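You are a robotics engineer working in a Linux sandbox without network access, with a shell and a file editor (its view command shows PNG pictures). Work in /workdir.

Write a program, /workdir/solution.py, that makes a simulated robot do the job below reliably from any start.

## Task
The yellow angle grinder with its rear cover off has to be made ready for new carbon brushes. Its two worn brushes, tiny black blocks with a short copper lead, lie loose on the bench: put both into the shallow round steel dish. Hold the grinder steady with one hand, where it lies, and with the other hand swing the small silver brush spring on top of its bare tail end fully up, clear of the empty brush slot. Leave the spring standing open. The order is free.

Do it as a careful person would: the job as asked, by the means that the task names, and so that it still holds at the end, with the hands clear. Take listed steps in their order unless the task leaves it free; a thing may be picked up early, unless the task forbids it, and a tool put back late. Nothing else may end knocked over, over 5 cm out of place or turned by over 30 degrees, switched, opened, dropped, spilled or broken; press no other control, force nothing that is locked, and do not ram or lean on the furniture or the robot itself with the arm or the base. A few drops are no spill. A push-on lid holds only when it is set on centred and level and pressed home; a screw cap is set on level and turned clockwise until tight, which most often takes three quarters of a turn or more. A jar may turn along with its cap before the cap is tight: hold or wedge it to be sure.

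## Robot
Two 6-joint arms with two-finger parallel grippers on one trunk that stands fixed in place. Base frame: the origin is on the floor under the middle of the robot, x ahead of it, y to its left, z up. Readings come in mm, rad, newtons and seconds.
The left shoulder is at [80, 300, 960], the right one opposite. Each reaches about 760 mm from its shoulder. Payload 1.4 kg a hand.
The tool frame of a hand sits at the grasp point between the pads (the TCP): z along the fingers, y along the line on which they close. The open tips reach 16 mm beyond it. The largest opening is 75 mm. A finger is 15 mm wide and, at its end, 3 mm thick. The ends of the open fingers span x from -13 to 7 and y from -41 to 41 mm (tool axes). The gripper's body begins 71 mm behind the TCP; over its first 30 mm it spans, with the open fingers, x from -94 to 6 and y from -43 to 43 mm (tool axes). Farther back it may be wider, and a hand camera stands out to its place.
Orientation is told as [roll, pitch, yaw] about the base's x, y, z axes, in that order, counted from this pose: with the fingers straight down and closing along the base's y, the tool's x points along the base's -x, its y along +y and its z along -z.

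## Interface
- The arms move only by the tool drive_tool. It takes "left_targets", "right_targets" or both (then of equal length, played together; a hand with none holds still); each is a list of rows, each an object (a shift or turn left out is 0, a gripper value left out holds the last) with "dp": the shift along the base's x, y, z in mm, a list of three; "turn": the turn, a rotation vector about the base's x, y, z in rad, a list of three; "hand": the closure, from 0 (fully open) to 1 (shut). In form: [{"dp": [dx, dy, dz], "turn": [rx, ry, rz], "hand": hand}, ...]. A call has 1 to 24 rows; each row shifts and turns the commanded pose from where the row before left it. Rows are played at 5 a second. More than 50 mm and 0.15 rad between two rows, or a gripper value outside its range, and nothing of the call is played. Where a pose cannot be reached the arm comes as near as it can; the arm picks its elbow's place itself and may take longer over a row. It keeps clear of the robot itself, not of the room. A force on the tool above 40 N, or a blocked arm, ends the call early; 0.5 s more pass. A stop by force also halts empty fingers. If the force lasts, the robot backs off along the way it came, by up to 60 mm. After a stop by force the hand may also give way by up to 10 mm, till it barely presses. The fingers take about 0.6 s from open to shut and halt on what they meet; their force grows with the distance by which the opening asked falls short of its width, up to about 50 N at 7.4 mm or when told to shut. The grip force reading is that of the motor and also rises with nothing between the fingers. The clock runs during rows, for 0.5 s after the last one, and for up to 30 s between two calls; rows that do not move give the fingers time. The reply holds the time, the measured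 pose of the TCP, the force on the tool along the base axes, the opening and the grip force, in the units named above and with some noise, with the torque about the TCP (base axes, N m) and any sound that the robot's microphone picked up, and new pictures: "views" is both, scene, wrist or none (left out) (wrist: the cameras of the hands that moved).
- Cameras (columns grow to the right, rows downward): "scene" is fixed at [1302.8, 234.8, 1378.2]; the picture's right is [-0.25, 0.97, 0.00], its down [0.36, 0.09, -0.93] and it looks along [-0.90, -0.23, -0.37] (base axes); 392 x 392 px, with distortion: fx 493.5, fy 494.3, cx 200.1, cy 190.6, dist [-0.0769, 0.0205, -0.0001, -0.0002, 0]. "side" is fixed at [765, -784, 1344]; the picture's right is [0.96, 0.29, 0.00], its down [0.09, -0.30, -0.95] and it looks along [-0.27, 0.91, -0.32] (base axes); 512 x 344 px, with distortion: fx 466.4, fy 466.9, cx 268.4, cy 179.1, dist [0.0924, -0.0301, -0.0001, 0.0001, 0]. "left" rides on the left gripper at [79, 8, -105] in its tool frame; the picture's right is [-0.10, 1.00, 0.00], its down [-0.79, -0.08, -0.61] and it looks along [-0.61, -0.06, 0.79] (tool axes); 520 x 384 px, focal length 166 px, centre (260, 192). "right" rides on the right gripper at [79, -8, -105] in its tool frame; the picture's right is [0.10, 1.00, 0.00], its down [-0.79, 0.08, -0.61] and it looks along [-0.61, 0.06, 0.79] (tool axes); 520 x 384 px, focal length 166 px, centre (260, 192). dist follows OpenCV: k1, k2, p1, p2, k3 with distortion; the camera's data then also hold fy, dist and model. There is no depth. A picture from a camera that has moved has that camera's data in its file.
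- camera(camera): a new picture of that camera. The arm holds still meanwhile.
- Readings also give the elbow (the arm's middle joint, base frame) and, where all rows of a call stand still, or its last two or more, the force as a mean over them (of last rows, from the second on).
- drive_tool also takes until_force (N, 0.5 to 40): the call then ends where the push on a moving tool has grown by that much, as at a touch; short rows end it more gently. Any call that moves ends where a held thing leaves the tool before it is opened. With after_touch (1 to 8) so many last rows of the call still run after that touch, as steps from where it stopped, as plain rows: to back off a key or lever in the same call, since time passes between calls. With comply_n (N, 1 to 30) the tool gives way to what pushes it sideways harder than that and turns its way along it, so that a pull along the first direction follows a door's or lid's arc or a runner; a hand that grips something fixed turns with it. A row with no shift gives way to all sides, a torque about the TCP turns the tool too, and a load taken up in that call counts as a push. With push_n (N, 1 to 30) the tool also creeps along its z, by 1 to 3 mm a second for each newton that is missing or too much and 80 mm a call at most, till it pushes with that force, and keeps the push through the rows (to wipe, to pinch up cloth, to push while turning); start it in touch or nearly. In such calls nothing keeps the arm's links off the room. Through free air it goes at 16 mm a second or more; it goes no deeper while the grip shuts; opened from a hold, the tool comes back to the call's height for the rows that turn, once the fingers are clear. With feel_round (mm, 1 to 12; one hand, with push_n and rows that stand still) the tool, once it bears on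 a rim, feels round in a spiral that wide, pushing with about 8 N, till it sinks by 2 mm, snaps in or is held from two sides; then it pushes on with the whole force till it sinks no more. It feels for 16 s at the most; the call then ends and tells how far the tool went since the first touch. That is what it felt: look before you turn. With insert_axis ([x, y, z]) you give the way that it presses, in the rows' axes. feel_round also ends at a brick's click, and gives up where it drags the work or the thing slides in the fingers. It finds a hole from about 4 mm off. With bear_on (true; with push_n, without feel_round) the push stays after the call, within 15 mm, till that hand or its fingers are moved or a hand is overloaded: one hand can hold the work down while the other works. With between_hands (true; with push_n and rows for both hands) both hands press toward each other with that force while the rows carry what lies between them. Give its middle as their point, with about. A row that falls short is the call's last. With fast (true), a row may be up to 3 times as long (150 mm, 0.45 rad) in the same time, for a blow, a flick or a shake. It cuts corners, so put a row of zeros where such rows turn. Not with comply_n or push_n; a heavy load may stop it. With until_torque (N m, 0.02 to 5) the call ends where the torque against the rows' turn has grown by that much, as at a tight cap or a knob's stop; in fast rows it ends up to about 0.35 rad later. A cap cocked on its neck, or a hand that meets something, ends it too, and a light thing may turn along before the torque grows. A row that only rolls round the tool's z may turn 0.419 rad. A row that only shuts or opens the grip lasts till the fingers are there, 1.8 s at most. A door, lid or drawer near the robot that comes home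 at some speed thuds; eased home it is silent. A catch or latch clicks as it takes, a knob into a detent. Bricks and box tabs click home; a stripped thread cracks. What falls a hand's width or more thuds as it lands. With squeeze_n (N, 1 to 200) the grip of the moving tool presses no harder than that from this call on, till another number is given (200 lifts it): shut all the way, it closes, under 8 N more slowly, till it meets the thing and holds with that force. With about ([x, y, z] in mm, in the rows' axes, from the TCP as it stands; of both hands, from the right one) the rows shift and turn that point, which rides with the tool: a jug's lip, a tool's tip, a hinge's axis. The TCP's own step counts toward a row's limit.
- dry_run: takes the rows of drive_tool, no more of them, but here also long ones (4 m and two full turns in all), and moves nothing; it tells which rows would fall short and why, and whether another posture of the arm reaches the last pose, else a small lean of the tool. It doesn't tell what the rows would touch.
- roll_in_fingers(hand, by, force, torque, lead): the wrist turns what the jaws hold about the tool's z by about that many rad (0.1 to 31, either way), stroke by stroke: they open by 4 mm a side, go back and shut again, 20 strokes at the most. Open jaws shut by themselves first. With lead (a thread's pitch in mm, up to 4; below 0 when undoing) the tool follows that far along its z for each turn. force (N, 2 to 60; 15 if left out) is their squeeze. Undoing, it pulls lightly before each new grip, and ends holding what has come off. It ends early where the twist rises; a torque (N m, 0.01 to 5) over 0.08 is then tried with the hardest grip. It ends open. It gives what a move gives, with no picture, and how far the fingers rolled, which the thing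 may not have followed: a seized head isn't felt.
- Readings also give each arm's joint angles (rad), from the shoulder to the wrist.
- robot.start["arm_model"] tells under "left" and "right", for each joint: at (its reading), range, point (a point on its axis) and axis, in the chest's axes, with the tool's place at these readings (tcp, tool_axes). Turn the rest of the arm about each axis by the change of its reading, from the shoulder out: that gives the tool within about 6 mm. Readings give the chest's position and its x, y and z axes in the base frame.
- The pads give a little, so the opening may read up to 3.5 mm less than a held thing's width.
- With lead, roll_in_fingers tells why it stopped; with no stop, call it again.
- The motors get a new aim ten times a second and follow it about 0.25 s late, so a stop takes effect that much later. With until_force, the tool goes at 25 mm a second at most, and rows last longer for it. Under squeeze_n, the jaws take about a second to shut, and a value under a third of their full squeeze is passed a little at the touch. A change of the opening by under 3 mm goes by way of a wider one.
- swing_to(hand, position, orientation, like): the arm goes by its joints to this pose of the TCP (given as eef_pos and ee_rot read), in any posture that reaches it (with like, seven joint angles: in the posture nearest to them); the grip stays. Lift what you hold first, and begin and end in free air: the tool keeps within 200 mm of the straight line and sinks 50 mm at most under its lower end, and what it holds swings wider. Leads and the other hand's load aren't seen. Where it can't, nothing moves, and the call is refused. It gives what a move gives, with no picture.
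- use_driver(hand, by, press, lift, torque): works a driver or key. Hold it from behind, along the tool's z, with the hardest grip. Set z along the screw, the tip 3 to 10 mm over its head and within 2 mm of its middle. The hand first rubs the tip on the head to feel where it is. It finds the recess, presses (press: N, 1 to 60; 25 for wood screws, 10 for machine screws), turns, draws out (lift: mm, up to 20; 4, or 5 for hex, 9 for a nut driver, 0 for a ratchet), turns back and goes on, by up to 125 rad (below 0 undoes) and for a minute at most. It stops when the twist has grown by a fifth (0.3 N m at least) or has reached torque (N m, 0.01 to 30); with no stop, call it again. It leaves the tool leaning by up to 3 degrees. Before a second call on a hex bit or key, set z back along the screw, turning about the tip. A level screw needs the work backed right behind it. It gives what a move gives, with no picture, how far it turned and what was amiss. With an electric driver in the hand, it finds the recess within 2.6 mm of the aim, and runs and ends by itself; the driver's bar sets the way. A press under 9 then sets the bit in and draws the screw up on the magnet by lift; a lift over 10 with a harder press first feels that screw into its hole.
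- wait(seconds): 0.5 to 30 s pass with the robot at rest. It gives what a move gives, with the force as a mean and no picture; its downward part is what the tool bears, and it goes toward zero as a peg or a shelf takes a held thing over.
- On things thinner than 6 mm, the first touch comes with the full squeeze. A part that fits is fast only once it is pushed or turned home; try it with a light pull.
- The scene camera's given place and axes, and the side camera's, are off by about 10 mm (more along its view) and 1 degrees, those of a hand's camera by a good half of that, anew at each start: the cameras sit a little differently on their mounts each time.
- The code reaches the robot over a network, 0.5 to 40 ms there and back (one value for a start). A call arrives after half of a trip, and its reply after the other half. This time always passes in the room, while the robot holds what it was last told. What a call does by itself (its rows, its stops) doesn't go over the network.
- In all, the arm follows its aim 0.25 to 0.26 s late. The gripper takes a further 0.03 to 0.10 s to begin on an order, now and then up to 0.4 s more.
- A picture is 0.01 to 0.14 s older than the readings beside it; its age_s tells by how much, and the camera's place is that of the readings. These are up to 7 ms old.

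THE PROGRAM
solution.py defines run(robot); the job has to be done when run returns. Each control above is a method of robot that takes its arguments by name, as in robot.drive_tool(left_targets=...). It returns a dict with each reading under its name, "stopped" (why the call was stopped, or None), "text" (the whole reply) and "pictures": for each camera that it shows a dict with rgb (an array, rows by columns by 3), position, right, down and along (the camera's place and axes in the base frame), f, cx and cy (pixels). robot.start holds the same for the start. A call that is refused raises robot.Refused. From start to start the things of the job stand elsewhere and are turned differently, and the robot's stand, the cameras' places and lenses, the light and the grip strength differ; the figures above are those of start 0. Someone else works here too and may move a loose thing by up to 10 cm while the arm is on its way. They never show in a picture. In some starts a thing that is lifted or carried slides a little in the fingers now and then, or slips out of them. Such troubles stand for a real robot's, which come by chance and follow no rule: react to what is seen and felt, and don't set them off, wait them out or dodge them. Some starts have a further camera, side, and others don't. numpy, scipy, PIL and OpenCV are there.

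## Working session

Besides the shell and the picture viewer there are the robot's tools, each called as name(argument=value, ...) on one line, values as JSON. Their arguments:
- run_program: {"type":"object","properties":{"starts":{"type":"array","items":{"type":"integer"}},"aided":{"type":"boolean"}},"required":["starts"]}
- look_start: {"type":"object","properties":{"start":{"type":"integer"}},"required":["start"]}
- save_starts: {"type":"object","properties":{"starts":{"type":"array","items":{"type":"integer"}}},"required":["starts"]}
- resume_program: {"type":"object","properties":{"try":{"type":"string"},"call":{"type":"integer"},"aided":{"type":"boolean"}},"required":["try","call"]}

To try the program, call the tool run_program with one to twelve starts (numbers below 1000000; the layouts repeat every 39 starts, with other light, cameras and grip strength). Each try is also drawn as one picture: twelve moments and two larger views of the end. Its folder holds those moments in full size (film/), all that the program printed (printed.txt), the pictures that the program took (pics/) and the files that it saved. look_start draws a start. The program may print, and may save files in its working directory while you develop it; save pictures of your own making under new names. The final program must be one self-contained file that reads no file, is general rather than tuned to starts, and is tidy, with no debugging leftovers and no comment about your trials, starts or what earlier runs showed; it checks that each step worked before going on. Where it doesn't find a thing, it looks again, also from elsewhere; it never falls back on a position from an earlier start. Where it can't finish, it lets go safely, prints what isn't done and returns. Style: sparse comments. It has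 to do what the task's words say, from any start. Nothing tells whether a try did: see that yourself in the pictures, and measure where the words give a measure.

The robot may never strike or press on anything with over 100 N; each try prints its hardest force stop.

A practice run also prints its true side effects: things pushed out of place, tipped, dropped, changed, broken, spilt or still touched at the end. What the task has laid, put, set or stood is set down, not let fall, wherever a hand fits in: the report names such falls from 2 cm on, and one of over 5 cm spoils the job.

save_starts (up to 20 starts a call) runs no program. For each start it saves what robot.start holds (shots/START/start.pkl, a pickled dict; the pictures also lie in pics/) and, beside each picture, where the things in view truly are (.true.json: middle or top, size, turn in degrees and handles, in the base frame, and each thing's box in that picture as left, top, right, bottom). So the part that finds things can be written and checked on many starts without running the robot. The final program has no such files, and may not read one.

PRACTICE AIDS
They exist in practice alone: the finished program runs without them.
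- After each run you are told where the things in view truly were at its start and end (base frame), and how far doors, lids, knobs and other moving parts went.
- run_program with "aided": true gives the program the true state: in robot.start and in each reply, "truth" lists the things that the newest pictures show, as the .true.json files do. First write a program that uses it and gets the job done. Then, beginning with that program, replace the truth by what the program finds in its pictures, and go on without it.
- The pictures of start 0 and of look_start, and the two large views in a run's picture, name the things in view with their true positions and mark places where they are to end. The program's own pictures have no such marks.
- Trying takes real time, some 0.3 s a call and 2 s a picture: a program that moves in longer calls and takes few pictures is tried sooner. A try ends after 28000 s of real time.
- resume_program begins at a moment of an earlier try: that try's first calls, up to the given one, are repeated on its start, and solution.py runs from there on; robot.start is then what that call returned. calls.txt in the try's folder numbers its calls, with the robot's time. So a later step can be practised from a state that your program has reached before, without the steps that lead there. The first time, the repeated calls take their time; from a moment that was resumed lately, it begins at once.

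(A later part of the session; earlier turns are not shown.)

```bash
cd /workdir; cat src/d_rig.py src/e_map.py src/h_run.py
```

```text
# ------------------------------------------------------------ moving the arms

class Rig:
    """Moves the arms in the calibrated frame and takes their pictures."""

    EASE = np.array([1, 0.2, 1, 1.5, 1, 0]) ** 2
    TRAIL = np.radians([[-0.2, -0.65, -0.45, -0.15, -0.4, -0.3], [0.15, 0.7, 0, 0.45, 0.25, 0.3]])
    SLACK = np.radians([0.15, 0, 0.05, 0.15, 0.15, 0])

    def __init__(self, robot):
        self.robot = robot
        self.arms = self.right, self.left = Arm(robot.start, "right"), Arm(robot.start, "left")
        self.survey = Survey(self.arms)
        self.reply, self.room = robot.start, None
        self.rng = np.random.default_rng(0)

    def other(self, arm):
        return self.left if arm is self.right else self.right

    def take_arm(self, cost):
        """The arm with the least cost, once the other one is out of its way."""
        arm = min(self.arms, key=cost)
        self.park(self.other(arm))
        return arm

    def park(self, arm):
        for _ in range(3):
            if np.array_equal(arm.aim, arm.home) or self.travel(arm, arm.home):
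                return
        raise Failure("the %s arm is blocked" % arm.name)

    def drive(self, arm, aims, opening=None, rest=1, **options):
        """Play a path of motor angles; return whether it ran to its end."""
        poses = [arm.forward(q)[:2] for q in [arm.aim, *aims]]
        rows = [{"dp": (b[0] - a[0]).tolist(), "turn": turn_vector(b[1] @ a[1].T).tolist()}
                for a, b in zip(poses, poses[1:])]
        rows += [{"dp": [0, 0, 0]} for _ in range(rest)]
        if opening is not None:
            rows[0]["hand"] = float(np.clip(1 - opening / MAX_OPENING, 0, 1))
            arm.gripping = opening == 0
        for k in range(0, len(rows), 24):
            self.reply = self.robot.drive_tool(**{arm.name + "_targets": rows[k:k + 24]}, **options)
            self.right.read(self.reply)
            self.left.read(self.reply)
            if self.reply["stopped"] or "out of reach" in self.reply["text"]:
                arm.aim = arm.q.copy()
                return False
        if len(aims):
            arm.aim = np.array(aims[-1])
        return True

    def sweep(self, arm, *stations, step=35.0, **options):
        """Go through these motor angles along straight lines in joint space, in rows of at most that step."""
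        aims = [arm.aim]
        for q in stations:
            for n in range(1, 400):
                leg = np.linspace(aims[-1], q, n + 1)
                poses = [arm.forward(a)[:2] for a in leg]
                if all(np.linalg.norm(b[0] - a[0]) < step and np.linalg.norm(turn_vector(b[1] @ a[1].T)) < 0.13
                       for a, b in zip(poses, poses[1:])):
                    break
            aims.extend(leg[1:])
        return self.drive(arm, aims[1:], **options)

    def clearances(self, arm, position, rotation, opening, allowance=0):
        """For each tool pose and each sphere of the hand and forearm, its gap to the things and to the bench.

        The fingers may come closer by the allowance to what the relief shows, which may be their own target.
        """
        def spheres(of, at, axes, width):
            hand = hand_spheres(of, width)
            wrist = at + axes @ of.wrist_in_tool
            forearm = wrist[..., None, :] + np.c_[[50, 110]] * unit(of.points[1] + 60 * UP - wrist)[..., None, :]
            centres = at[..., None, :] + hand[:, :3] @ np.swapaxes(axes, -1, -2)
            return np.concatenate([centres, forearm], -2), np.r_[hand[:, 3], 36, 36]

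        centres, radii = spheres(arm, position, rotation, opening)
        partner = self.other(arm)
        gaps = self.room.gaps(centres, allowance * np.interp(np.arange(len(radii)), [20, FINGER_SPHERES], [1, 0]))
        for centre, radius in zip(*spheres(partner, *partner.pose(), partner.opening)):
            if radius > 8:
                gaps = np.minimum(gaps, np.linalg.norm(centres - centre, axis=-1) - radius - 5)
        return gaps - radii, centres[..., 2] - self.room.bench - radii

    def clearance(self, arm, position, rotation, opening=MAX_OPENING):
        return np.minimum(*self.clearances(arm, position, rotation, opening)).min(-1)

    def travel(self, arm, q, opening=None):
        """Go to these motor angles, up and over whatever is in the way."""
        def gap(a, b):
            poses = [arm.pose(x) for x in np.linspace(a, b, 2 + int(np.abs(a - b).max() / 0.04))]
            return self.clearance(arm, *map(np.array, zip(*poses)), max(arm.opening, opening or 0)).min()

        def lowest(a, b):
            for angle in np.arange(0, 0.6, 0.02):
                if gap(arm.raised(a, angle), arm.raised(b, angle)) > TRAVEL_GAP:
                    return arm.raised(a, angle), arm.raised(b, angle)
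            raise Failure("there is no free way for the %s arm" % arm.name)

        start, end = lowest(lowest(arm.aim, arm.aim)[0], lowest(q, q)[0])
        return ((np.array_equal(start, arm.aim) or self.sweep(arm, start, step=16, rest=0))
                and self.sweep(arm, end, opening=opening, rest=2 * np.array_equal(end, q))
                and (np.array_equal(end, q) or self.sweep(arm, q, step=12, rest=2)))

    def glide(self, arm, position, rotation, step=8.0, onward=False, **options):
        """Go to a nearby pose along a straight line, leading each joint by what its friction takes.

        Onward from another glide, the joints that keep their direction keep the lead that they have shown to need.
        """
        start, axes = arm.pose()
        shares = np.linspace(0, 1, 2 + int(np.linalg.norm(position - start) / step))[1:]
        swing = turn_vector(rotation @ axes.T)
        aims, margins = zip(*(arm.inverse(start + s * (position - start), turn(s * swing) @ axes) for s in shares))
        change = aims[-1] - arm.q
        way = np.sign(change) * (np.abs(change) > np.radians(0.2))
        keep = (way == 0) | onward & (way == arm.way)
        lead = np.where(keep, arm.aim - arm.q, np.where(way > 0, self.TRAIL[1], self.TRAIL[0]))
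        arm.way = np.where(way == 0, arm.way, way)
        return min(margins) > -0.03 and self.sweep(arm, *(aims + lead), **{"rest": 2, **options})

    def nudge(self, arm, shift, point, **options):
        """Shift a point of the tool a little, sparing the joints that stick most."""
        position, rotation, points, axes = arm.forward(arm.true_angles(arm.q))
        jacobian = np.cross(axes, position + rotation @ point - points).T
        change = 0.7 * self.EASE * (jacobian.T @ np.linalg.solve(jacobian * self.EASE @ jacobian.T + 300 * np.eye(3), shift))
        way = np.sign(change) * (np.abs(change) > np.radians(0.08))
        slack = np.clip(self.SLACK - way * (arm.aim - arm.q), 0, np.radians(0.3))
        return self.sweep(arm, arm.aim + change + way * slack, step=6, **options)

    def settle(self, arm, target, point, tolerance=1.0):
        """Bring a point of the tool onto a nearby target; return how far off it stays."""
        sizes = [np.inf] * 4
        for _ in range(20):
            error = target - arm.locate(point)
            sizes.append(np.linalg.norm(error))
            stuck = min(sizes[-4:]) > max(4, sizes[-5] - 1)
            if sizes[-1] < tolerance * max(1, len(sizes) / 12) or stuck or not self.nudge(arm, error * min(1, 8 / sizes[-1]), point):
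                break
        return np.linalg.norm(target - arm.locate(point))

    def look(self, arm):
        view = View(arm, self.robot.camera(camera=arm.name)["pictures"][arm.name])
        self.survey.add(view)
        return view

    def angles(self, arm, point, count):
        """A wide choice of the tool's azimuth, lean and roll for work at this point."""
        return self.rng.uniform([-1.1, 0, -2.2], [1.1, 1.5, 2.2], (count, 3)) + [arm.azimuth(point), 0, 0]

    def strain(self, arm, position, rotation, opening, allowance, comfort):
        """A cost that grows near the arm's limits and near obstacles."""
        q, margin = arm.inverse(position, rotation)
        cost, k = BARRED * (2 - 10 * margin), margin > -0.05
        things, bench = self.clearances(arm, position[k], rotation[k], opening, allowance)
        gap = np.minimum(things.min(1), bench[:, FINGER_SPHERES:].min(1))
        beyond = np.maximum(-10 * margin[k], -gap / 20)
        cost[k] = (1.5 * (0.9 - q[k, 2]).clip(0) ** 2 + 0.3 * (1 - margin[k] / 0.1).clip(0)
                   + 2 * (1 - gap / comfort).clip(0) ** 2 + BARRED * (beyond > 0) * (1 + beyond))
        return cost

    def vantage(self, arm, target, directions, distances, extent, steepness, bias):
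        """Motor angles for a close, open view of the target from a direction unlike the given ones."""
        n, rng = 12000, self.rng
        elevation = np.arcsin(rng.uniform(np.sin(steepness), 1, n))[:, None]
        direction = heading(rng.uniform(-np.pi, np.pi, n)) * np.cos(elevation) + UP * np.sin(elevation)
        distance = rng.uniform(*distances, n)
        rotation = attitude(*self.angles(arm, target, n).T)
        place, lens = arm.lens()
        position = target + direction * distance[:, None] - rotation @ place
        q, margin = arm.inverse(position, rotation)
        local = -np.einsum("ni,nij->nj", direction, rotation @ lens)
        depth = np.maximum(local[:, 2], 0.01)
        pixels = local[:, :2] / depth[:, None] * arm.focal + arm.centre
        room_in_picture = ndimage.distance_transform_edt(np.pad(arm.free_mask(arm.opening), 1))
        room_in_picture = ndimage.map_coordinates(room_in_picture, pixels.T[::-1] + 1, order=0)
        good = np.nonzero((margin > 0.04) & (room_in_picture > extent * arm.focal / distance / depth ** 1.5))[0]
        good = good[self.clearance(arm, position[good], rotation[good], arm.opening) > 24]
        good = good[self.room.in_sight(target, target + direction[good])]
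        if not len(good):
            return None, None
        novelty = np.min([np.linalg.norm(direction - d, axis=1) for d in directions] + [np.full(n, 0.65)], 0)
        cost = np.log(distance * depth ** 0.5) - 2.5 * novelty + 0.08 * np.abs(q - arm.q).max(1) - direction @ bias
        best = good[cost[good].argmin()]
        return arm.inverse(position[best], rotation[best])[0], direction[best]

    def inspect(self, arm, target, count, distances, extent, steepness=0.6, bias=(0, 0, 0)):
        """Take pictures of the target from several sides."""
        views, directions = [], []
        for _ in range(count):
            q, direction = self.vantage(arm, target, directions, distances, extent, steepness, bias)
            if q is not None and self.travel(arm, q):
                views.append(self.look(arm))
                directions.append(direction)
        self.survey.solve()
        return views
# ----------------------------------------------------------- mapping the room

def raise_hands(rig):
    """Bring both hands up from in front of the bench."""
    for arm in rig.arms:
        x, y, z = arm.position
        for place, lean in (([x, y, 980], 0.1), ([x, y, 1030], 0.3), ([x + 30, y, 1120], 0.8)):
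            if place[2] > z and not rig.sweep(arm, arm.inverse(np.array(place), attitude(0, lean))[0], rest=0):
                raise Failure("the %s arm is blocked" % arm.name)


def look_round(rig, further):
    for arm, side in ((rig.left, -1), (rig.right, 1)):
        for bearing, reach, height, swing, lean, roll in LOOKS:
            place = np.r_[arm.points[0][:2], height] + reach * heading(side * (bearing + further))
            q, margin = arm.inverse(place, attitude(side * (bearing + further + swing), lean, side * roll))
            if margin > 0 and rig.sweep(arm, q, rest=2):
                rig.look(arm)
                arm.home = q


def measure_bench(survey):
    """Calibrate the arms and return the height of the bench."""
    corners = (350, -450), (850, 450)
    survey.solve(12, 10)
    for arm in survey.arms:
        survey.sight_fingers(arm)
    survey.solve(2)
    height = fit_bench(survey.views, Area(*corners, 3), np.arange(840.0, 1000, 4))[0]
    height, slope = fit_bench(survey.views, Area(*corners, 2), height + np.arange(-14, 15, 2))
    survey.level(slope)
    survey.solve()
    return fit_bench(survey.views, Area(*corners, 2), height + np.arange(-14, 15, 2))[0]


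def map_room(rig):
    raise_hands(rig)
    views = rig.survey.views
    for further in (0, -0.25, 0.15):
        look_round(rig, further)
        try:
            bench = measure_bench(rig.survey)
        except Failure:
            continue
        dish, dish_fit = find_dish(views, Area(*WORKSPACE, 2), bench)
        grinder, grinder_fit = find_grinder(views, Area(*WORKSPACE, 5), bench)
        print("map", bench, dish, dish_fit, grinder, grinder_fit)  #dbg
        if dish_fit > 0.35 and grinder_fit > 0.3:
            rig.room = Room(views, bench, dish, grinder)
            return
    raise Failure("the dish and the grinder are not both to be seen")
# ------------------------------------------------------------------- the job

def withdraw(rig):
    for arm in rig.arms:
        rig.park(arm)


def run(robot):
    rig = Rig(robot)
    MARK("start", rig)  #dbg
    for step, undone in ((map_room, "the brushes and the spring are untouched"),
                         (stow_brushes, "the brushes are not both in the dish"),
                         (open_spring, "the spring does not stand fully open"),
                         (withdraw, "the hands are not both back at rest")):
        try:
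            step(rig)
        except (Failure, robot.Refused) as reason:
            print("Not done: %s (%s)." % (undone, reason))
            if rig.room is None:
                return
        MARK(step.__name__)  #dbg
```

```bash
cd /workdir; cat src/f_brush.py
```

```text
# --------------------------------------------------------------- the brushes

def evolve(rng, cost, plans, steps):
    """The cheapest plan that is bred from these over some generations, and its cost."""
    for k in range(9):
        costs = cost(plans)
        best = plans[np.argsort(costs)[:max(80 - 10 * k, 10)]]
        children = best[np.arange(1200) % len(best)] + rng.normal(size=(1200, len(steps))) * steps * 0.75 ** k
        plans = np.vstack([best, children])
    return best[:1], costs.min()


def hover_point(target, rotation):
    return target - 45 * rotation[..., 2] + 4 * UP


def pinch_risk(brush, position, rotation, opening):
    """Roughly the chance that a pinch fails, for many tool poses and openings."""
    def in_tool(points):
        x, y, z = np.moveaxis((points - position[:, None]) @ rotation, -1, 0)
        slanted = np.interp(z, [-20, 0, 13, TIP_END], [33, 13, 7, TIP_HALF_WIDTH])
        return np.min([TIP_END - z, 6.7 - x, 0.9 * (x + slanted)], 0), np.abs(y), z

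    half, tilt = opening[:, None] / 2, np.abs(rotation[:, 2, 1:2])
    # The terminal or the block has to lie well between the pads; a tilted hand gets at nothing that is low.
    depth, aside, _ = in_tool(brush.grips)
    low = np.interp(brush.grips[:, 2] - brush.floor, [2.5, 9], [1.6, 0.05])
    risk = (0.11 * np.logaddexp(0, 2 - depth) + 0.003 * aside ** 2 + low * tilt ** 2).min(1)

    depth, aside, z = in_tool(brush.points)
    struck = (np.min([aside - half, half + 4 - aside, depth], 0) / 4 + 0.75).clip(0, 1)
    risk += 0.035 * (struck ** 2 * (TIP_END + 1 - z).clip(0, 6)).max(1)
    # A finger that closes onto a far end of the brush first tips it over.
    risk += 0.001 * ((depth / 5 + 1).clip(0, 1) * (aside - 5).clip(0) ** 2).max(1)

    depth, aside, _ = in_tool(brush.others[::2])
    risk += 0.25 * np.log1p(((np.minimum(depth, half + 4 - aside) / 2 + 0.75).clip(0, 1).sum(1) / 15) ** 2)

    corners = np.abs(rotation[:, 2, 0]) * TIP_HALF_WIDTH + tilt[:, 0] * (opening / 2 + FINGERTIP_THICKNESS)
    lowest = position[:, 2] + rotation[:, 2, 2] * (TIP_END - 0.5) - corners - brush.floor
    return risk + 0.02 * np.logaddexp(0, -lowest) ** 3


def plan_pinch(rig, arm, brush):
    """The cost of the best pinch; where its pinch point goes, the tool's axes, and the opening to approach with."""
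    def unpack(plans):
        return plans[:, :3], attitude(*plans[:, 3:6].T), plans[:, 6].clip(*PINCH_OPENINGS)

    def cost(plans):
        target, rotation, opening = unpack(plans)
        position = target - rotation @ PINCH_POINT
        hover = hover_point(position, rotation)
        strain = np.maximum(*(rig.strain(arm, p, rotation, PINCH_OPENINGS[1], 18, 16) for p in (position, hover)))
        hidden = ~rig.room.in_sight(brush.terminal, hover + rotation @ arm.lens()[0])
        return pinch_risk(brush, position, rotation, opening) + 0.1 * strain + 0.3 * hidden

    count, rng = 100000, rig.rng
    plans = np.c_[brush.grips[rng.integers(0, 2, count)] + rng.normal(0, 2, (count, 3)),
                  rig.angles(arm, brush.terminal, count), rng.uniform(*PINCH_OPENINGS, count)]
    target, rotation, _ = unpack(plans)
    position = target - rotation @ PINCH_POINT
    spheres = hand_spheres(arm, 0)[FINGER_SPHERES:]
    gap = (position[:, 2:] + rotation[:, 2] @ spheres[:, :3].T - spheres[:, 3]).min(1) - brush.floor
    leeway = np.minimum(arm.inverse(position, rotation)[1], gap / 200).clip(max=0.05)
    best, least = evolve(rng, cost, plans[np.argsort(-leeway, kind="stable")[:6000]], [1.5, 1.5, 1.5, 0.12, 0.08, 0.15, 2.5])
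    target, rotation, opening = (part[0] for part in unpack(best))
    position = target - rotation @ PINCH_POINT  #dbg
    print("pinch cost %.2f lean %.2f tilt %.2f open %.0f bend %.2f" % (least, best[0, 4], rotation[2, 1], opening, arm.inverse(position, rotation)[0][2]),  #dbg
          "gap %.1f" % np.minimum(*rig.clearances(arm, position, rotation, 15))[FINGER_SPHERES:].min(), (brush.terminal - target) @ rotation, "others", len(brush.others))  #dbg
    return least, (target, rotation, opening)


def plan_drag(rig, arm, brush):
    """The cost of the best drag; the tool's pose over the brush, the lower fingertip in the tool, and the stroke."""
    middle = np.r_[(brush.grips[1] + brush.points.mean(0))[:2] / 2, brush.floor]
    height = brush.points[:, 2].max() - brush.floor + 3
    corners = grid([-94, 6], [-43, 43], [-68])

    def unpack(plans):
        rotation, beyond = attitude(*plans[:, :3].T), plans[:, 3:]
        outward = unit(rotation[:, :, 2] * [1, 1, 0])
        tip = np.sign(rotation[:, 2, 1:2]) * [0, -DRAG_OPENING / 2 - FINGERTIP_THICKNESS, 0] + TIP_END * UP
        position = middle + beyond * outward + height * UP - np.einsum("nij,nj->ni", rotation, tip)
        return position, rotation, tip, -DRAG_STROKE * outward

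    def cost(plans):
        position, rotation, _, stroke = unpack(plans)
        strain = np.maximum(*(rig.strain(arm, p, rotation, DRAG_OPENING, 18, 16) for p in (position, position + stroke)))
        way = middle + 8 * UP + stroke[:, None] * np.c_[[0.4, 0.6, 0.8, 1]]
        crowded = (1 - rig.room.gaps(way).min(1) / 25).clip(0)
        grounded = (1 - (position[:, 2] + (rotation[:, 2] @ corners.T).min(1) - brush.floor) / 14).clip(0)
        return (strain + 1.5 * crowded ** 2 + 4 * grounded ** 2 + (plans[:, 3] / 17 - 1) ** 2
                + rotation[:, 2, 0] ** 2 + 2 * (plans[:, 1] - 0.75) ** 2)

    plans = np.c_[rig.angles(arm, middle, 8000), rig.rng.uniform(3, 17, 8000)]
    best, least = evolve(rig.rng, cost, plans, [0.12, 0.08, 0.15, 2])
    position, rotation, tip, stroke = (part[0] for part in unpack(best))  #dbg
    print("drag cost %.2f reach %.0f" % (least, arm.reach(middle)), (best[0] - [arm.azimuth(middle), 0, 0, 0]).round(2).tolist(), "bend %.2f" % arm.inverse(position, rotation)[0][2],  #dbg
          "gap %.1f" % np.minimum(*rig.clearances(arm, position, rotation, DRAG_OPENING))[FINGER_SPHERES:].min())  #dbg
    return least, [part[0] for part in unpack(best)]


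def drag_brush(rig, arm, position, rotation, tip, stroke):
    """Lay a finger over the far side of a brush and draw it nearer."""
    if rig.travel(arm, arm.raised(arm.inverse(position, rotation)[0], 0.04), opening=DRAG_OPENING):
        rig.glide(arm, position + 5 * UP, rotation, step=3)
        rig.settle(arm, position + rotation @ tip + 3 * UP, tip, 2.5)
        print("over", arm.pose()[0] - position, end=" ")  #dbg
        # Pressed on by the wrist alone, the fingertip does not slide outward.
        bow = DRAG_BOW * arm.signs[3] * np.eye(6)[3]
        rig.sweep(arm, *(arm.inverse(position + k * stroke, rotation)[0] + bow for k in np.linspace(0, 1, 7)), step=4)
        print("dragged", arm.locate(tip) - position - rotation @ tip, arm.force, np.degrees(arm.aim - arm.q))  #dbg
        rig.sweep(arm, arm.raised(arm.q, 0.06), step=10)


def pick_brush(rig, arm, brush, planned, rotation, opening):
    """Pinch the brush and lift it; return the pose of the pinch, or None if nothing is held."""
    back, offset = -rotation[:, 2], rotation @ PINCH_POINT
    hover = hover_point(planned, rotation)
    # A stretched arm jitters when it is corrected, so it advances in strokes that never turn back.
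    stretched = back[2] < 0.54

    def advance(point, tolerance, onward=stretched):
        if not rig.glide(arm, point - offset, rotation, step=3, onward=onward):
            return np.inf
        return rig.settle(arm, point, PINCH_POINT, tolerance)

    def grasp(point):
        for rise in (0, 2, 3.5):
            if advance(point + rise * UP, 2 if stretched else 1.2) > 2.7:
                break
            print((arm.locate(PINCH_POINT) - point) @ rotation, end=" ")  #dbg
            for squeeze in (5, 15):
                rig.drive(arm, [], opening=0, rest=6, squeeze_n=squeeze)
            print("shut", arm.opening, end=" ")  #dbg
            too_much = brush.leaning and arm.opening > TERMINAL_WIDTH and rise < 3
            if holds_brush(arm) and not too_much:
                return True
            rig.drive(arm, [], opening=opening, rest=4)
            if not too_much:
                break
        return False

    if not rig.travel(arm, arm.inverse(hover - offset, rotation)[0], opening=opening):
        return None
    shift, clarity = brush.sight(rig.look(arm))
    print("sight", shift, "%.2f" % clarity, end=" ")  #dbg
    target, held = planned + shift * (clarity > 0.7), False
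    if advance(target + 28 * back, 5, False) < 8:
        if clarity < 0.7:
            shift, clarity = brush.sight(rig.look(arm))
            print(shift, "%.2f" % clarity, end=" ")  #dbg
            target = planned + shift
        if clarity > 0.7 and advance(target + 12 * back, 4 if stretched else 1.5) < 5:
            shift, clarity = brush.sight(rig.look(arm))
            print(shift, "%.2f" % clarity, (arm.locate(PINCH_POINT) - target - 12 * back) @ rotation, end=" ")  #dbg
            if clarity > 0.7:
                target += 0.7 * (planned + shift - target)
            held = grasp(target)
    rig.glide(arm, target + 20 * back + 22 * UP - offset, rotation, step=5)
    print("lifted", arm.opening)  #dbg
    return (target, rotation) if held and holds_brush(arm) else None


def holds_brush(arm):
    return arm.gripping and 1.2 < arm.opening < RELEASE_OPENING + 3


def plan_release(rig, arm, taken):
    """A place just over the dish's floor, apart from the taken ones, and tool axes that reach it."""
    room, count = rig.room, 60000
    radius, bearing, extra = rig.rng.uniform([0, 0, -25], [40, 2 * np.pi, 25], (count, 3)).T
    target = np.r_[room.dish[:2], room.bench] + radius[:, None] * heading(bearing) + np.outer(RELEASE_HEIGHT + extra.clip(0), UP)
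    rotation = attitude(*rig.angles(arm, room.dish, count).T)
    cost = rig.strain(arm, target - rotation @ PINCH_POINT, rotation, RELEASE_OPENING, 0, 10)
    cost += 0.2 * (radius / 36) ** 2 + (extra.clip(0) / 12) ** 2 + 0.03 * np.linalg.norm(rotation - arm.pose()[1], axis=(1, 2)) ** 2
    for offset in taken:
        cost += (1 - np.linalg.norm((target - room.dish - offset)[:, :2], axis=1) / 35).clip(0) ** 2 * 3
    if cost.min() > BARRED:
        raise Failure("the dish is out of reach")
    k = cost.argmin()
    position = target - rotation @ PINCH_POINT  #dbg
    print("release cost %.2f lean %.2f tilt %.2f bend %.2f" % (cost[k], np.arccos(-rotation[k, 2, 2]), rotation[k, 2, 1], arm.inverse(position[k], rotation[k])[0][2]),  #dbg
          "gap %.1f" % rig.clearances(arm, position[k], rotation[k], RELEASE_OPENING)[0].min(), target[k] - room.dish+[0,0,room.dish[2]-room.bench])  #dbg
    return target[k], rotation[k]


def track_dish(room, views, doubt, reach=130):
    """Follow the dish if it shows farther from its place than these pictures can err; return whether it shows."""
    dish, fit = find_dish(views, Area(room.dish - reach, room.dish + reach, 2), room.bench)
    print("dish", dish - room.dish if fit > 0.3 else "", "%.2f" % fit, end=" ")  #dbg
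    if fit > 0.3 and np.hypot(*(dish - room.dish)[:2]) > doubt:
        room.dish = dish
    return fit > 0.3


def inspect_dish(rig, arm):
    room = rig.room
    for distances, extent, reach in (((120, 300), 60, 130), ((200, 380), 120, 200), ((200, 380), 120, 400)):
        views = rig.inspect(arm, np.r_[room.dish[:2], room.bench + DISH_FLOOR], 3, distances, extent, steepness=0.8)
        if len(views) > 1 and track_dish(room, views, 3, reach):
            return views
    raise Failure("the dish is not to be seen")


def set_down(rig, arm, target, rotation):
    """Lower the pinched brush from above onto the target and let go of it."""
    position = target - rotation @ PINCH_POINT
    above = arm.raised(arm.inverse(position, rotation)[0], 0.1)
    rig.glide(arm, position + 8 * UP, rotation)
    rig.glide(arm, position, rotation, step=4)
    rig.settle(arm, target, PINCH_POINT, 2.5)
    print("down", arm.locate(PINCH_POINT) - target, arm.opening)  #dbg
    rig.drive(arm, [], opening=max(RELEASE_OPENING, arm.opening + 5), rest=4)
    rig.glide(arm, position + 15 * UP, rotation, step=5, opening=RELEASE_OPENING + 9)
    rig.sweep(arm, above, step=10)


def carry_to_dish(rig, arm, taken):
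    """Set the pinched brush down in the dish; return False if it is lost on the way."""
    room = rig.room
    for doubt in (8, 12, 16, 20):
        dish = room.dish
        target, rotation = plan_release(rig, arm, taken)
        arrived = rig.travel(arm, arm.raised(arm.inverse(target - rotation @ PINCH_POINT, rotation)[0], 0.1))
        if not holds_brush(arm):
            return False
        if arrived and track_dish(room, [rig.look(arm)], doubt) and room.dish is dish:
            set_down(rig, arm, target, rotation)
            taken.append(target - dish)
            return True
        inspect_dish(rig, arm)
    raise Failure("the hand does not get over the dish")


class Search:
    """Leads to brushes on the bench: spots to look at closely, and regions to look over for such spots."""

    def __init__(self, rig):
        self.rig, self.leads, self.refuted, self.looks = rig, [], [], 0
        (x0, y0), (x1, y1) = WORKSPACE
        for arm, corners in ((rig.right, ((x0, y0), (x1, 100))), (rig.left, ((x0, -100), (x1, y1)))):
            self.add_spots([view for view in rig.survey.views if view.arm is arm], Area(*corners, 1.25))
        for place in grid(np.arange(x0 + 120, x1 - 100, 170), np.arange(y0 + 120, y1, 170), [rig.room.bench]):
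            if rig.room.on_bench(place):
                self.leads.append((0.2 - np.linalg.norm(place - rig.room.dish) / 8000, place, True))

    def add_spots(self, views, area):
        room = self.rig.room
        for score, terminal in find_brushes(views, area, room.bench, 10):
            score *= 1 if room.on_bench(terminal) else 0.4
            score *= 1 if room.gaps(np.r_[terminal[:2], room.bench + 12][None])[0] > 4 else 0.6
            score *= 0.5 ** sum(np.linalg.norm(terminal - places, axis=1).min() < 15 for places in self.refuted)
            known = [k for k, (_, place, wide) in enumerate(self.leads) if not wide and np.linalg.norm(terminal - place) < 15]
            if known:
                score = max(score, self.leads.pop(known[0])[0])
            if score > 0.15 and np.hypot(*(terminal - room.dish)[:2]) > DISH_RADIUS - 10:
                self.leads.append((score, terminal, False))

    def follow(self, place, wide):
        """Look here before anywhere else."""
        self.leads.append((1, np.r_[place[:2], self.rig.room.bench], wide))

    def next_brush(self):
        """The arm to use, and the brush."""
        rig, room = self.rig, self.rig.room
        while self.leads and self.looks < 40:
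            self.looks += 1
            self.leads.sort(key=lambda lead: lead[0])
            promise, place, wide = self.leads.pop()
            arm = rig.take_arm(lambda a: max(a.reach(place), a.reach(room.dish) - 45))
            views = rig.inspect(arm, place, *((4, (150, 320), 100, 0.8) if wide else (3, (80, 260), 30)))
            print("\nlead %.2f" % promise, place.round(), wide, arm.name, len(views), end=" ")  #dbg
            if len(views) < 2:
                continue
            track_dish(room, views, 18)
            if wide:
                self.add_spots(views, Area(place - 170, place + 170, 1))
                continue
            brush = Brush(views, place, room.bench)
            aside = np.hypot(*(brush.terminal - place)[:2]) > 18
            if brush.likeness > 0.08 and (aside or brush.brass > 0.16 and brush.likeness < 0.34):
                views += rig.inspect(arm, brush.terminal, 2, (80, 260), 30)
                brush = Brush(views, brush.terminal if aside else place, room.bench)
            print("close %.2f" % brush.likeness, brush.terminal - place, "wu"[brush.form[1][2] > 3], np.degrees(brush.pose[3:]).round())  #dbg
            KEEP(views, place, brush.likeness, brush.terminal)  #dbg
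            if brush.likeness > 0.22:
                if np.hypot(*(brush.terminal - place)[:2]) > 12:
                    self.leads.append((promise / 2, place, False))
                return arm, brush
            self.refuted.append((place, brush.terminal))
            if promise == 1 or promise > 0.27 and brush.brass < 0.2:
                self.leads.append((0.26, place, True))
        raise Failure("no further brush is to be seen")


def stow_brushes(rig):
    search, taken, carried, stowed, drags = Search(rig), [], 0, 0, 0
    for _ in range(18):
        arm, brush = search.next_brush()
        cost, plan = plan_pinch(rig, arm, brush)
        if cost > 0.25 + 0.05 * drags and drags < 6:
            drag_cost, drag = plan_drag(rig, arm, brush)
            if drag_cost < (0.85 if cost < 1 else 1.6):
                drag_brush(rig, arm, *drag)
                drags += 1
                search.follow(brush.terminal, False)
                search.follow(brush.terminal + 0.85 * drag[-1], False)
                continue
        if cost > 1:
            continue
        pinch = pick_brush(rig, arm, brush, *plan)
        if pinch is None:
            search.follow(brush.terminal, False)
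            continue
        carried += 1
        try:
            carry_to_dish(rig, arm, taken)
        finally:
            if holds_brush(arm) and rig.travel(arm, arm.raised(arm.inverse(pinch[0] - pinch[1] @ PINCH_POINT, pinch[1])[0], 0.1)):
                set_down(rig, arm, *pinch)
        last = arm.locate(PINCH_POINT)
        for _ in range(2):
            count = count_terminals(inspect_dish(rig, arm), rig.room.dish, rig.room.bench)
            if count > stowed:
                break
        else:
            search.follow(last, True)
        stowed = min(count, carried)
        if stowed >= 2:
            return
    raise Failure("a brush cannot be picked up")
```

```bash
cd /workdir; cat src/g_spring.py; cat dev/hooks.py; cat dev/o.py; cat dev/t116.py
```

```text
# ---------------------------------------------------------------- the spring

def plan_hold(rig, arm, grinder):
    """A pose of the open hand astride the gear head, with its camera toward the tail."""
    along, about = grid(np.arange(0, 0.75, 0.05), np.arange(-0.6, 0.61, 0.03)).T
    tilt = Rotation.from_euler("YX", np.c_[about, -along]).as_matrix()
    rotation = grinder_axes(grinder[3]) @ tilt @ attitude(np.pi / 2, 0)
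    position = np.broadcast_to(on_grinder(grinder, [HEAD_GRIP])[0], (len(along), 3))
    margin = np.minimum(arm.inverse(position, rotation)[1], arm.inverse(position - 45 * rotation[..., 2], rotation)[1])
    gaps = np.minimum(*rig.clearances(arm, position, rotation, MAX_OPENING))[:, FINGER_SPHERES:].min(1)
    cost = np.abs(about) + 0.3 * np.abs(along - 0.4) - 2 * np.minimum(margin, 0.1)
    cost[(margin < 0.02) | (gaps < 8)] = np.inf
    if np.isinf(cost.min()):
        raise Failure("the gear head is out of reach")
    return position[0], rotation[cost.argmin()]


def sight_grinder(rig, arm):
    """The grinder's pose as this arm sees its body; it is sought anew if it is not where it was."""
    room = rig.room
    for distances, extent in (((110, 260), 55), ((200, 380), 120)):
        views = rig.inspect(arm, on_grinder(room.grinder, [[-5, 80, 0]])[0], 3, distances, extent, steepness=0.9)
        if len(views) < 2:
            continue
        pose, fit = climb(lambda poses: body_score(views, poses, 2.5), room.grinder, [4, 4, 1, 0.04])
        print("body", pose - room.grinder, "%.2f" % fit)  #dbg
        if fit > 0.35 and np.linalg.norm(pose - room.grinder) < 12:
            return pose
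        pose, fit = find_grinder(views, Area(room.grinder - 280, room.grinder + 280, 5), room.bench)
        print("body anew", pose - room.grinder, "%.2f" % fit)  #dbg
        if fit > 0.35:
            room.grinder = pose
            return pose
    raise Failure("the grinder is not to be seen")


def hold_grinder(rig, arm):
    """Grip the gear head where it lies."""
    for attempt in range(4):
        rig.drive(arm, [], opening=MAX_OPENING, rest=3)
        grinder = sight_grinder(rig, arm)
        position, rotation = plan_hold(rig, arm, grinder)
        above = position - 50 * rotation[:, 2]
        if not rig.travel(arm, arm.inverse(above, rotation)[0]):
            continue
        rig.settle(arm, above, np.zeros(3), 1.5)
        view = rig.look(arm)
        pose, fit = climb(lambda poses: body_score([view], poses, 4), grinder, [5, 5, 0, 0])
        print("above %.2f" % fit, pose - grinder, end=" ")  #dbg
        if fit < 0.15 - 0.04 * attempt or np.linalg.norm(pose - grinder) > 7 + attempt:
            continue
        if rig.glide(arm, position, rotation) and rig.settle(arm, position, np.zeros(3), 2) < 8:
            rig.drive(arm, [], opening=0, rest=7, squeeze_n=20)
            print("hold", arm.pose()[0] - position, arm.force, arm.opening, rig.reply[arm.name + "_finger_force"])  #dbg
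            if holds_grinder(arm):
                return
        let_go(rig, arm)
    raise Failure("the gear head cannot be gripped")


def holds_grinder(arm):
    return 40 < arm.opening < MAX_OPENING - 4


def let_go(rig, arm):
    rig.drive(arm, [], opening=MAX_OPENING, rest=5)
    position, rotation = arm.pose()
    rig.glide(arm, position - 50 * rotation[:, 2], rotation)


def plan_push(rig, arm, grinder):
    """Tool axes that lay one fingertip's edge flat across the spring's way, and the middle of that edge."""
    bearing, lean, side = grid(np.arange(0.2, 0.7, 0.05), np.arange(0.1, 1.2, 0.05), [-1, 1]).T
    rotation = grinder_axes(grinder[3]) @ attitude(bearing, lean, side * np.pi / 2) @ turn([0, 0.09, 0])
    edge = np.outer(side, [0, -PUSH_OPENING / 2, 0]) + [0, 0, 14.8]
    cost = lean + 1.5 * bearing
    for point in on_grinder(grinder, [[-12, -10, 15], [12, -9, 0]]):
        position = point - np.einsum("nij,nj->ni", rotation, edge)
        q, margin = arm.inverse(position, rotation)
        gaps = np.minimum(*rig.clearances(arm, position, rotation, PUSH_OPENING))[:, FINGER_SPHERES:].min(1)
        cost[(margin < 0.04) | (q[:, 2] < 0.7) | (gaps < 6)] = np.inf
    if np.isinf(cost.min()):
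        raise Failure("the spring is out of reach")
    print("push %.2f %.2f" % (bearing[cost.argmin()], lean[cost.argmin()]), side[cost.argmin()], gaps[cost.argmin()].round(), end=" ")  #dbg
    return rotation[cost.argmin()], edge[cost.argmin()]


def push_spring(rig, arm, angle, height, beyond):
    """Sweep a fingertip over the brush holder at this height, against the spring's tab."""
    room = rig.room
    rotation, edge = plan_push(rig, arm, room.grinder)

    def at(*point):
        return on_grinder(room.grinder, [point])[0]

    def approach(*point, **options):
        rig.glide(arm, at(*point) - rotation @ edge, rotation, **options)

    if not rig.travel(arm, arm.inverse(at(-10, -24, 22) - rotation @ edge, rotation)[0], opening=PUSH_OPENING):
        return False
    view = rig.look(arm)
    pose, fit = climb(lambda poses: tail_score([view], poses, TAIL_PATCHES), room.grinder, [2, 2, 0, 0], 7, 200)
    print("sight", pose - room.grinder, "%.2f" % fit, end=" ")  #dbg
    if fit < 0.55:
        return False
    room.grinder = pose

    level = height + FINGERTIP_THICKNESS * abs(rotation[2, 1])
    start, end = SPRING_LENGTH * np.cos(SPRING_SHUT + angle) - 4.5, PUSH_END + beyond
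    approach(start, -10, 14)
    approach(start, -10, level + 1, step=4)
    rig.settle(arm, at(start, -10, level), edge)
    print("level %.1f" % level, end=" ")  #dbg
    farthest, stalled, riding = -np.inf, 0, 0
    for _ in range(60):
        x, y, z = (arm.locate(edge) - room.grinder[:3]) @ grinder_axes(room.grinder[3])
        TRACE('%.1f,%.1f,%.1f' % (x, y, z))  #dbg
        riding = riding + 1 if z > level + 1.2 else 0
        if x > end or max(stalled, riding) > 6:
            break
        ahead = 0 if abs(z - level) > 1.2 else min(2, end + 1 - x)
        farthest, stalled = (x, 0) if x > farthest + 0.4 else (farthest, stalled + (ahead > 0))
        if not rig.nudge(arm, at(x + ahead, np.interp(x, [0, 6], [-9.7, -8.5]), level) - arm.locate(edge), edge):
            break
    print("end %.1f,%.1f,%.1f after" % (x, y, z), _)  #dbg
    approach(x - 1, y, 30)
    return True


def watch_spring(rig, arm):
    """Place the grinder by close looks at its tail; return the spring's angle, or 0 if that is unclear."""
    room = rig.room
    for doubt in (4, 6, 9):
        views = rig.inspect(arm, on_grinder(room.grinder, [[-4, -8, 0]])[0], 3, (60, 200), 25, bias=(0, -0.4, 0.3))
        if len(views) > 1:
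            pose, fit = fit_tail(views, room.grinder, doubt)
            print("watch", pose - room.grinder, "%.2f" % fit, "%.0f %.2f" % tuple(np.array(spring_angle(views, pose)) * [57.3, 1]))  #dbg
            KEEP(views, pose, fit)  #dbg
            if fit > 0.7:
                room.grinder = pose
                angle, clarity = spring_angle(views, pose)
                return angle if clarity > 0.2 else 0
        room.grinder = sight_grinder(rig, arm)
    raise Failure("the brush holder is not to be seen")


def swing_spring(rig, arm, holder):
    """Push from high up first, since a finger too low would catch on the holder."""
    angle, height, beyond = 0, 0.8, 0.0
    for _ in range(8):
        if not holds_grinder(holder):
            return
        pushed = push_spring(rig, arm, angle if angle > 0.3 else 0, height, beyond)
        before, angle = angle, watch_spring(rig, arm)
        if pushed and angle > SPRING_OPEN:
            return
        if pushed and angle - before < 0.3:
            height = max(height - 1.2, -3)
        elif pushed:
            height, beyond = height - 0.6, beyond + 1


def open_spring(rig):
    head = on_grinder(rig.room.grinder, [HEAD_GRIP])[0]
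    arm = rig.take_arm(lambda a: a.reach(rig.room.grinder[:3]) - a.reach(head))
    holder = rig.other(arm)
    watch_spring(rig, arm)
    for _ in range(2):
        rig.park(arm)
        hold_grinder(rig, holder)
        MARK("held")  #dbg
        try:
            swing_spring(rig, arm, holder)
        finally:
            let_go(rig, holder)
        rig.park(holder)
        if watch_spring(rig, arm) > SPRING_OPEN:
            return
    raise Failure("it does not follow the finger")


# ---- development hooks
import pickle as _pk, copy as _copy
np.set_printoptions(precision=1, suppress=True, linewidth=200)
class _Rec:
    def __init__(s, robot):
        s.r = robot; s.start = robot.start; s.Refused = robot.Refused; s.log = [robot.start]; s.calls = [None]
    def __getattr__(s, n):
        f = getattr(s.r, n)
        def g(**kw):
            r = f(**kw); s.log.append(r); s.calls.append((n, kw))
            if r["stopped"] or "out of reach" in r["text"]: print("[call %d: %s]" % (len(s.log) - 1, r["stopped"] or "reach"), end=" ")
            return r
        return g
_D = {"keep": [], "trace": []}
def _plain(o):
    if isinstance(o, (Arm, View, Area, Survey, Room, Rig)):
        if id(o) not in _D["memo"]:
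            d = _D["memo"][id(o)] = {"__class__": type(o).__name__}
            d.update({k: _plain(v) for k, v in o.__dict__.items() if k not in ("robot", "sift", "yellow", "contrast", "foreign", "light", "reply")})
        return _D["memo"][id(o)]
    if type(o) in (list, tuple): return type(o)(_plain(x) for x in o)
    return o
def _dump(o, name):
    _D["memo"] = {}
    _pk.dump(_plain(o), open(name, "wb"))
def KEEP(*a): _D["keep"].append(a)
def SNAP(rig, arm):
    if "snaps" in _D: _D["snaps"].append(rig.look(arm))
def TRACE(t): _D["trace"].append("%d:%s" % (len(_D["rig"].robot.log) - 1, t))
def MARK(name, rig=None):
    if rig: _D["rig"] = rig; return
    print("<%s call %d>" % (name, len(_D["rig"].robot.log) - 1))
    if name != "withdraw" and name != "open_spring": _dump(_D["rig"], name + ".pkl")
def _finish(rec):
    _dump([_D["rig"], _D["keep"], _D["trace"]], "end.pkl")
    _pk.dump(([{k: v for k, v in r.items() if k != "pictures"} for r in rec.log], rec.calls), open("log.pkl", "wb"))
_run = run
def run(robot):
    import contextlib, io, re
    rec = _Rec(robot); out = io.StringIO()
    try:
        with contextlib.redirect_stdout(out): _run(rec)
    finally:
        t = out.getvalue(); open("dbg.txt", "w").write(t)
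        print("drags %d leads %d pinches %d shut %s releases %d hold %s pushes %s watch %s" % (t.count("dragged"), t.count("lead 0") + t.count("lead 1"), t.count("pinch cost"), " ".join(re.findall(r"shut (\S+)", t)), t.count("down ["),
              " ".join(re.findall(r"hold \[.*?\] \[.*?\] (\S+)", t)), " ".join(re.findall(r"after (\d+)", t)), " ".join(re.findall(r"watch \[.*?\] \S+ (\S+)", t))), *[m[:70] for m in re.findall(r"\[call.*|Not done.*|body anew.*", t)], sep="\n")
        _finish(rec)
def _load(name, robot=None):
    memo = {}
    def back(o):
        if isinstance(o, dict) and "__class__" in o:
            if id(o) not in memo:
                x = memo[id(o)] = object.__new__(globals()[o["__class__"]])
                x.__dict__.update({k: back(v) for k, v in o.items() if k != "__class__"})
                if isinstance(x, Arm): x.calibration = np.r_[x.calibration, np.zeros(UNKNOWNS - len(x.calibration))]; x.way = np.zeros(6); x.gripping = getattr(x, "gripping", False)
                if isinstance(x, View): x.light = np.log(x.rgb.astype(np.float32).mean(2) + 10)
                if isinstance(x, Survey): x.sift = Survey(x.arms).sift
                if isinstance(x, Rig): x.robot = robot; _D["rig"] = x
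            return memo[id(o)]
        if type(o) in (list, tuple): return type(o)(back(x) for x in o)
        return o
    return back(_pk.load(open(name, "rb")))
def _resume(run, call, robot, name="stow_brushes"):
    rig = _load("/workdir/runs/%s/%s.pkl" % (run, name), robot)
    log, calls = _pk.load(open("/workdir/runs/%s/log.pkl" % run, "rb"))
    for arm in rig.arms:
        arm.read(log[0]); P, R = arm.forward(arm.q)[:2]
        for r, (n, kw) in zip(log[1:call + 1], calls[1:]):
            if n != "drive_tool": continue
            arm.read(r)
            for row in kw.get(arm.name + "_targets", []): P, R = P + row["dp"], turn(row.get("turn", [0, 0, 0])) @ R
            if arm.name + "_targets" in kw and (r["stopped"] or "out of reach" in r["text"]): P, R = arm.forward(arm.q)[:2]
        aim = arm.q.copy()
        for _ in range(8):
            p, r, pts, ax = arm.forward(aim)
            J = np.vstack([np.cross(ax, p - pts).T, ax.T * 300]); aim = aim + np.linalg.solve(J.T @ J + np.eye(6), J.T @ np.r_[P - p, 300 * turn_vector(R @ r.T)])
        arm.aim = arm.home if np.abs(aim - arm.home).max() < 1e-3 else aim
    return rig
import sys,glob,pickle,time,json
src='\n\n'.join(open(f).read() for f in sorted(glob.glob('/workdir/src/*.py')))+open('/workdir/dev/hooks.py').read()
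exec(compile(src,'sol','exec'))
load=lambda run,name='end':_load(glob.glob('/workdir/runs/%s*/%s.pkl'%(run,name))[0])
def logs(run): return pickle.load(open(glob.glob('/workdir/runs/%s*/log.pkl'%run)[0],'rb'))
def crop(v,c,half=150,n=700,gamma=.7):
    z=unit(c-v.position);x=unit(np.cross(z,UP));y=np.cross(z,x);t=np.linspace(-half,half,n)
    im=cv2.remap(v.rgb,v.project(c+t[None,:,None]*x+t[:,None,None]*y).astype(np.float32),None,cv2.INTER_CUBIC)[:,:,::-1]
    def pr(Q):
        d=Q-v.position;d=d/(d@z)[:,None]*np.linalg.norm(c-v.position);return (np.c_[d@x,d@y]+half)/(2*half)*n
    return (255*(im/255)**gamma).astype(np.uint8),pr
def sheet(ims,w,name='m1.png'):
    ims=ims+[ims[0]*0]*(-len(ims)%w);cv2.imwrite('/workdir/dev/'+name,np.vstack([np.hstack(ims[k:k+w]) for k in range(0,len(ims),w)]))
def truths(s):
    T={}
    for f in glob.glob('/workdir/shots/%d/pics/*.true.json'%(s%39)):
        d=json.load(open(f));d=d if isinstance(d,list) else d.get('things',d)
        for t in d: T[t['name']]=t
    return T
resume=_resume
import glob,re,os,numpy as np
np.set_printoptions(precision=2,suppress=True,linewidth=200)
T=[];F=[]
for d in sorted(glob.glob('/workdir/runs/0[4-9]*')):
    f=d+'/dbg.txt' if os.path.exists(d+'/dbg.txt') else d+'/printed.txt'
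    for blk in open(f).read().split('\nlead')[1:]:
        m=re.findall(r'\[(\S+) bulk (\S+) copper (\S+) block (\S+)\]',blk);c=re.search(r'close (\S+)',blk)
        if not m or not c: continue
        v=[*map(float,m[-1]),float(c[1])];o=re.search(r'others (\d+)',blk);v.append(int(o[1]) if o else -1)
        s=re.search(r'sight \[.*?\] (\S+)',blk);v.append(float(s[1]) if s else -1)
        (T if 'down [' in blk else F).append((os.path.basename(d),v))
A=np.array([v for _,v in T]);print(len(A));print(np.percentile(A,[0,3,10,50,90,97,100],axis=0))
for n,v in F:
    if v[4]>.17 and '248' not in n and '170' not in n: print(n,np.array(v))
```

```bash
cd /workdir; ls runs/068_start402/pics | head -40; ls runs/067_start402/pics | head -60 | tr '\n' ' '; sed -n 40,50p runs/067_start402/calls.txt | cut -c1-200; cat runs/067_start402/dbg.txt | cut -c1-260 | head -40; cat dev/t114.py
```

```text
060_left.json
060_left.png
061_left.json
061_left.png
062_left.json
062_left.png
063_left.json
063_left.png
064_left.json
064_left.png
065_left.json
065_left.png
066_left.json
066_left.png
067_left.json
067_left.png
068_left.json
068_left.png
069_left.json
069_left.png
070_left.json
070_left.png
071_left.json
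071_left.png
000_left.json 000_left.png 000_right.json 000_right.png 000_scene.json 000_scene.png 000_side.json 000_side.png 006_left.json 006_left.png 008_left.json 008_left.png 011_left.json 011_left.png 013_left.json 013_left.png 016_left.json 016_left.png 018_left.json 018_left.png 021_left.json 021_left.png 023_left.json 023_left.png 026_left.json 026_left.png 028_right.json 028_right.png 031_right.json 031_right.png 033_right.json 033_right.png 035_right.json 035_right.png 038_right.json 038_right.png 040_right.json 040_right.png 043_right.json 043_right.png 045_right.json 045_right.png 048_right.json 048_right.png 054_left.json 054_left.png 059_left.json 059_left.png 064_left.json 064_left.png 068_left.json 068_left.png 073_left.json 073_left.png 082_right.json 082_right.png 087_right.json 087_right.png 089_right.json 089_right.png 40 83.0 s drive_tool
41 88.3 s drive_tool
42 89.8 s drive_tool
43 89.8 s camera
44 91.9 s drive_tool
45 95.5 s drive_tool
46 97.6 s drive_tool
47 97.6 s camera
48 98.8 s drive_tool
49 101.2 s drive_tool
50 102.9 s drive_tool
map 926.8139878431191 [520.  112.  969.8] 0.7536463327830345 [367.1 132.8 983.9   0.1] 0.4878079943877417
<map_room call 39>

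lead 0.47 [489. -62. 941.] False left 3 dish  0.17 [0.39 bulk 0.00 copper 0.05 block 0.50] [0.45 bulk 0.00 copper 0.22 block 0.24] close 0.05 [ 0.5 -2.9 -2.6] w [242.   0.   0.]

lead 0.37 [ 516. -114.  942.] False right 3 dish  0.16 [0.42 bulk 0.27 copper 0.21 block 0.98] [0.46 bulk 0.25 copper 0.33 block 0.98] close 0.14 [ 3.4 -1.9 -4.1] w [112.   0.   0.]

lead 0.27 [496. 368. 929.] False left 3 dish  0.22 [0.41 bulk 0.85 copper 0.06 block 1.00] close 0.00 [20.2 25.4  2.5] u [-15.   0.  90.]
[call 97: stopped in row 8 (left hand): the arm was blocked; the commanded pose is now the measured one] 
lead 0.19 [646.   8. 935.] False left 2 dish  0.15 [0.27 bulk 0.11 copper 0.01 block 0.82] close 0.00 [ 7.5 -2.4 -8.1] w [ 30. 195.   0.]

lead 0.17 [720.  70. 927.] True left 4 dish [ 4. -8. -6.] 0.45 
lead 0.17 [ 550. -100.  927.] True right 4 dish  0.26 
lead 0.20 [491. -64. 936.] False left 3 dish  0.26 [0.58 bulk 0.00 copper 0.24 block 1.00] close 0.58 [-0.5 -1.5 -0.2] u [273.   0.   0.]
pinch cost 0.00 lean 0.76 tilt 0.05 open 21 bend 0.91 gap 15.7 [-1.   0.1 -3.6] others 0
sight [ 0.7 -0.2  0.6] 0.96 [ 0.9 -2.   8.8] 0.27 [-0.4 -1.   0.1] [ 0.5 -1.   0.3] shut 4.9 lifted 4.9
release cost 0.00 lean 0.81 tilt 0.13 bend 1.24 gap 22.6 [ 1.  -1.9 30. ]
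dish [ 2.  0. -4.] 0.59 down [ 1.4  0.4 -1.3] 4.9
dish [ 4. -2. -2.] 0.59 0.33 [  1. -11. -26.] 0.03 [-18. -20. -11.] [call 176: stopped in row 7 (left hand): the force on the tool passed its limit at 40 N (the readings are from after the stop); the commanded pose is now the measured one] 
lead 0.17 [680.   8. 929.] False left 2 dish  0.11 [0.20 bulk 0.09 copper 0.01 block 0.69] close 0.00 [ 1.1 -1.4 -0.3] w [238.   0. -90.]
[call 184: stopped in row 11 (left hand): the force on the tool passed its limit at 40 N (the readings are from after the stop); the commanded pose is now the measured one] 
lead 0.17 [720. 240. 927.] True left 3 dish  0.21 
lead 0.16 [ 720. -100.  927.] True right 4 dish  0.27 
lead 0.16 [550. 410. 927.] True left 4 dish  0.12 
lead 0.15 [720. 410. 927.] True left 4 dish  0.07 
lead 0.15 [ 550. -270.  927.] True right 4 dish  0.00 
lead 0.15 [ 720. -270.  927.] True right 4 dish  0.04 
lead 0.13 [ 720. -440.  927.] True right 4 dish  0.04 Not done: the brushes are not both in the dish (no further brush is to be seen).
<stow_brushes call 250>
watch [ 2.7 -4.7 -7.4  0. ] 0.44 7 0.35
body [ 4.  -4.8 -0.9 -0. ] 0.45
watch [-0.2  0.5 -7.2  0. ] 0.93 4 0.77
body [-5.3  2.1  3.6 -0. ] 0.60
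above 0.30 [-4.2  3.1  0.   0. ] hold [-1.9 -0.2  1.6] [ 1.4 -0.6 -0.9] 62.3 18.2
<held call 309>
push 0.30 0.15 1.0 48.0 sight [ 1.  -0.2  0.   0. ] 0.92 level 1.3 end -2.6,-8.3,4.6 after 13
watch [-3.   2.5  0.2  0. ] 0.91 7 0.76
push 0.30 0.15 1.0 46.0 sight [ 1.2 -0.7  0.   0. ] 0.86 level 0.1 end 7.7,-7.7,1.5 after 21
watch [-1.3  0.3 -0.1  0. ] 0.97 81 0.61
watch [ 0.7  0.8 -0.8  0. ] 0.95 78 0.51
from o import *
rig,keep,_=load(sys.argv[1]);V,place,l,c=keep[int(sys.argv[2])]
ims=[crop(v,c,40,380)[0] for v in V]
for v in V:
    w=copy.copy(v) if 0 else object.__new__(View);w.__dict__.update(v.__dict__);w.rgb=np.dstack([(v.contrast['brass'].clip(0,1)*255).astype(np.uint8)]*3);ims.append(crop(w,c,40,380,1)[0])
sheet(ims,len(V))
print(find_brushes(V,Area(place-30,place+30,.5),rig.room.bench,3),place)
```

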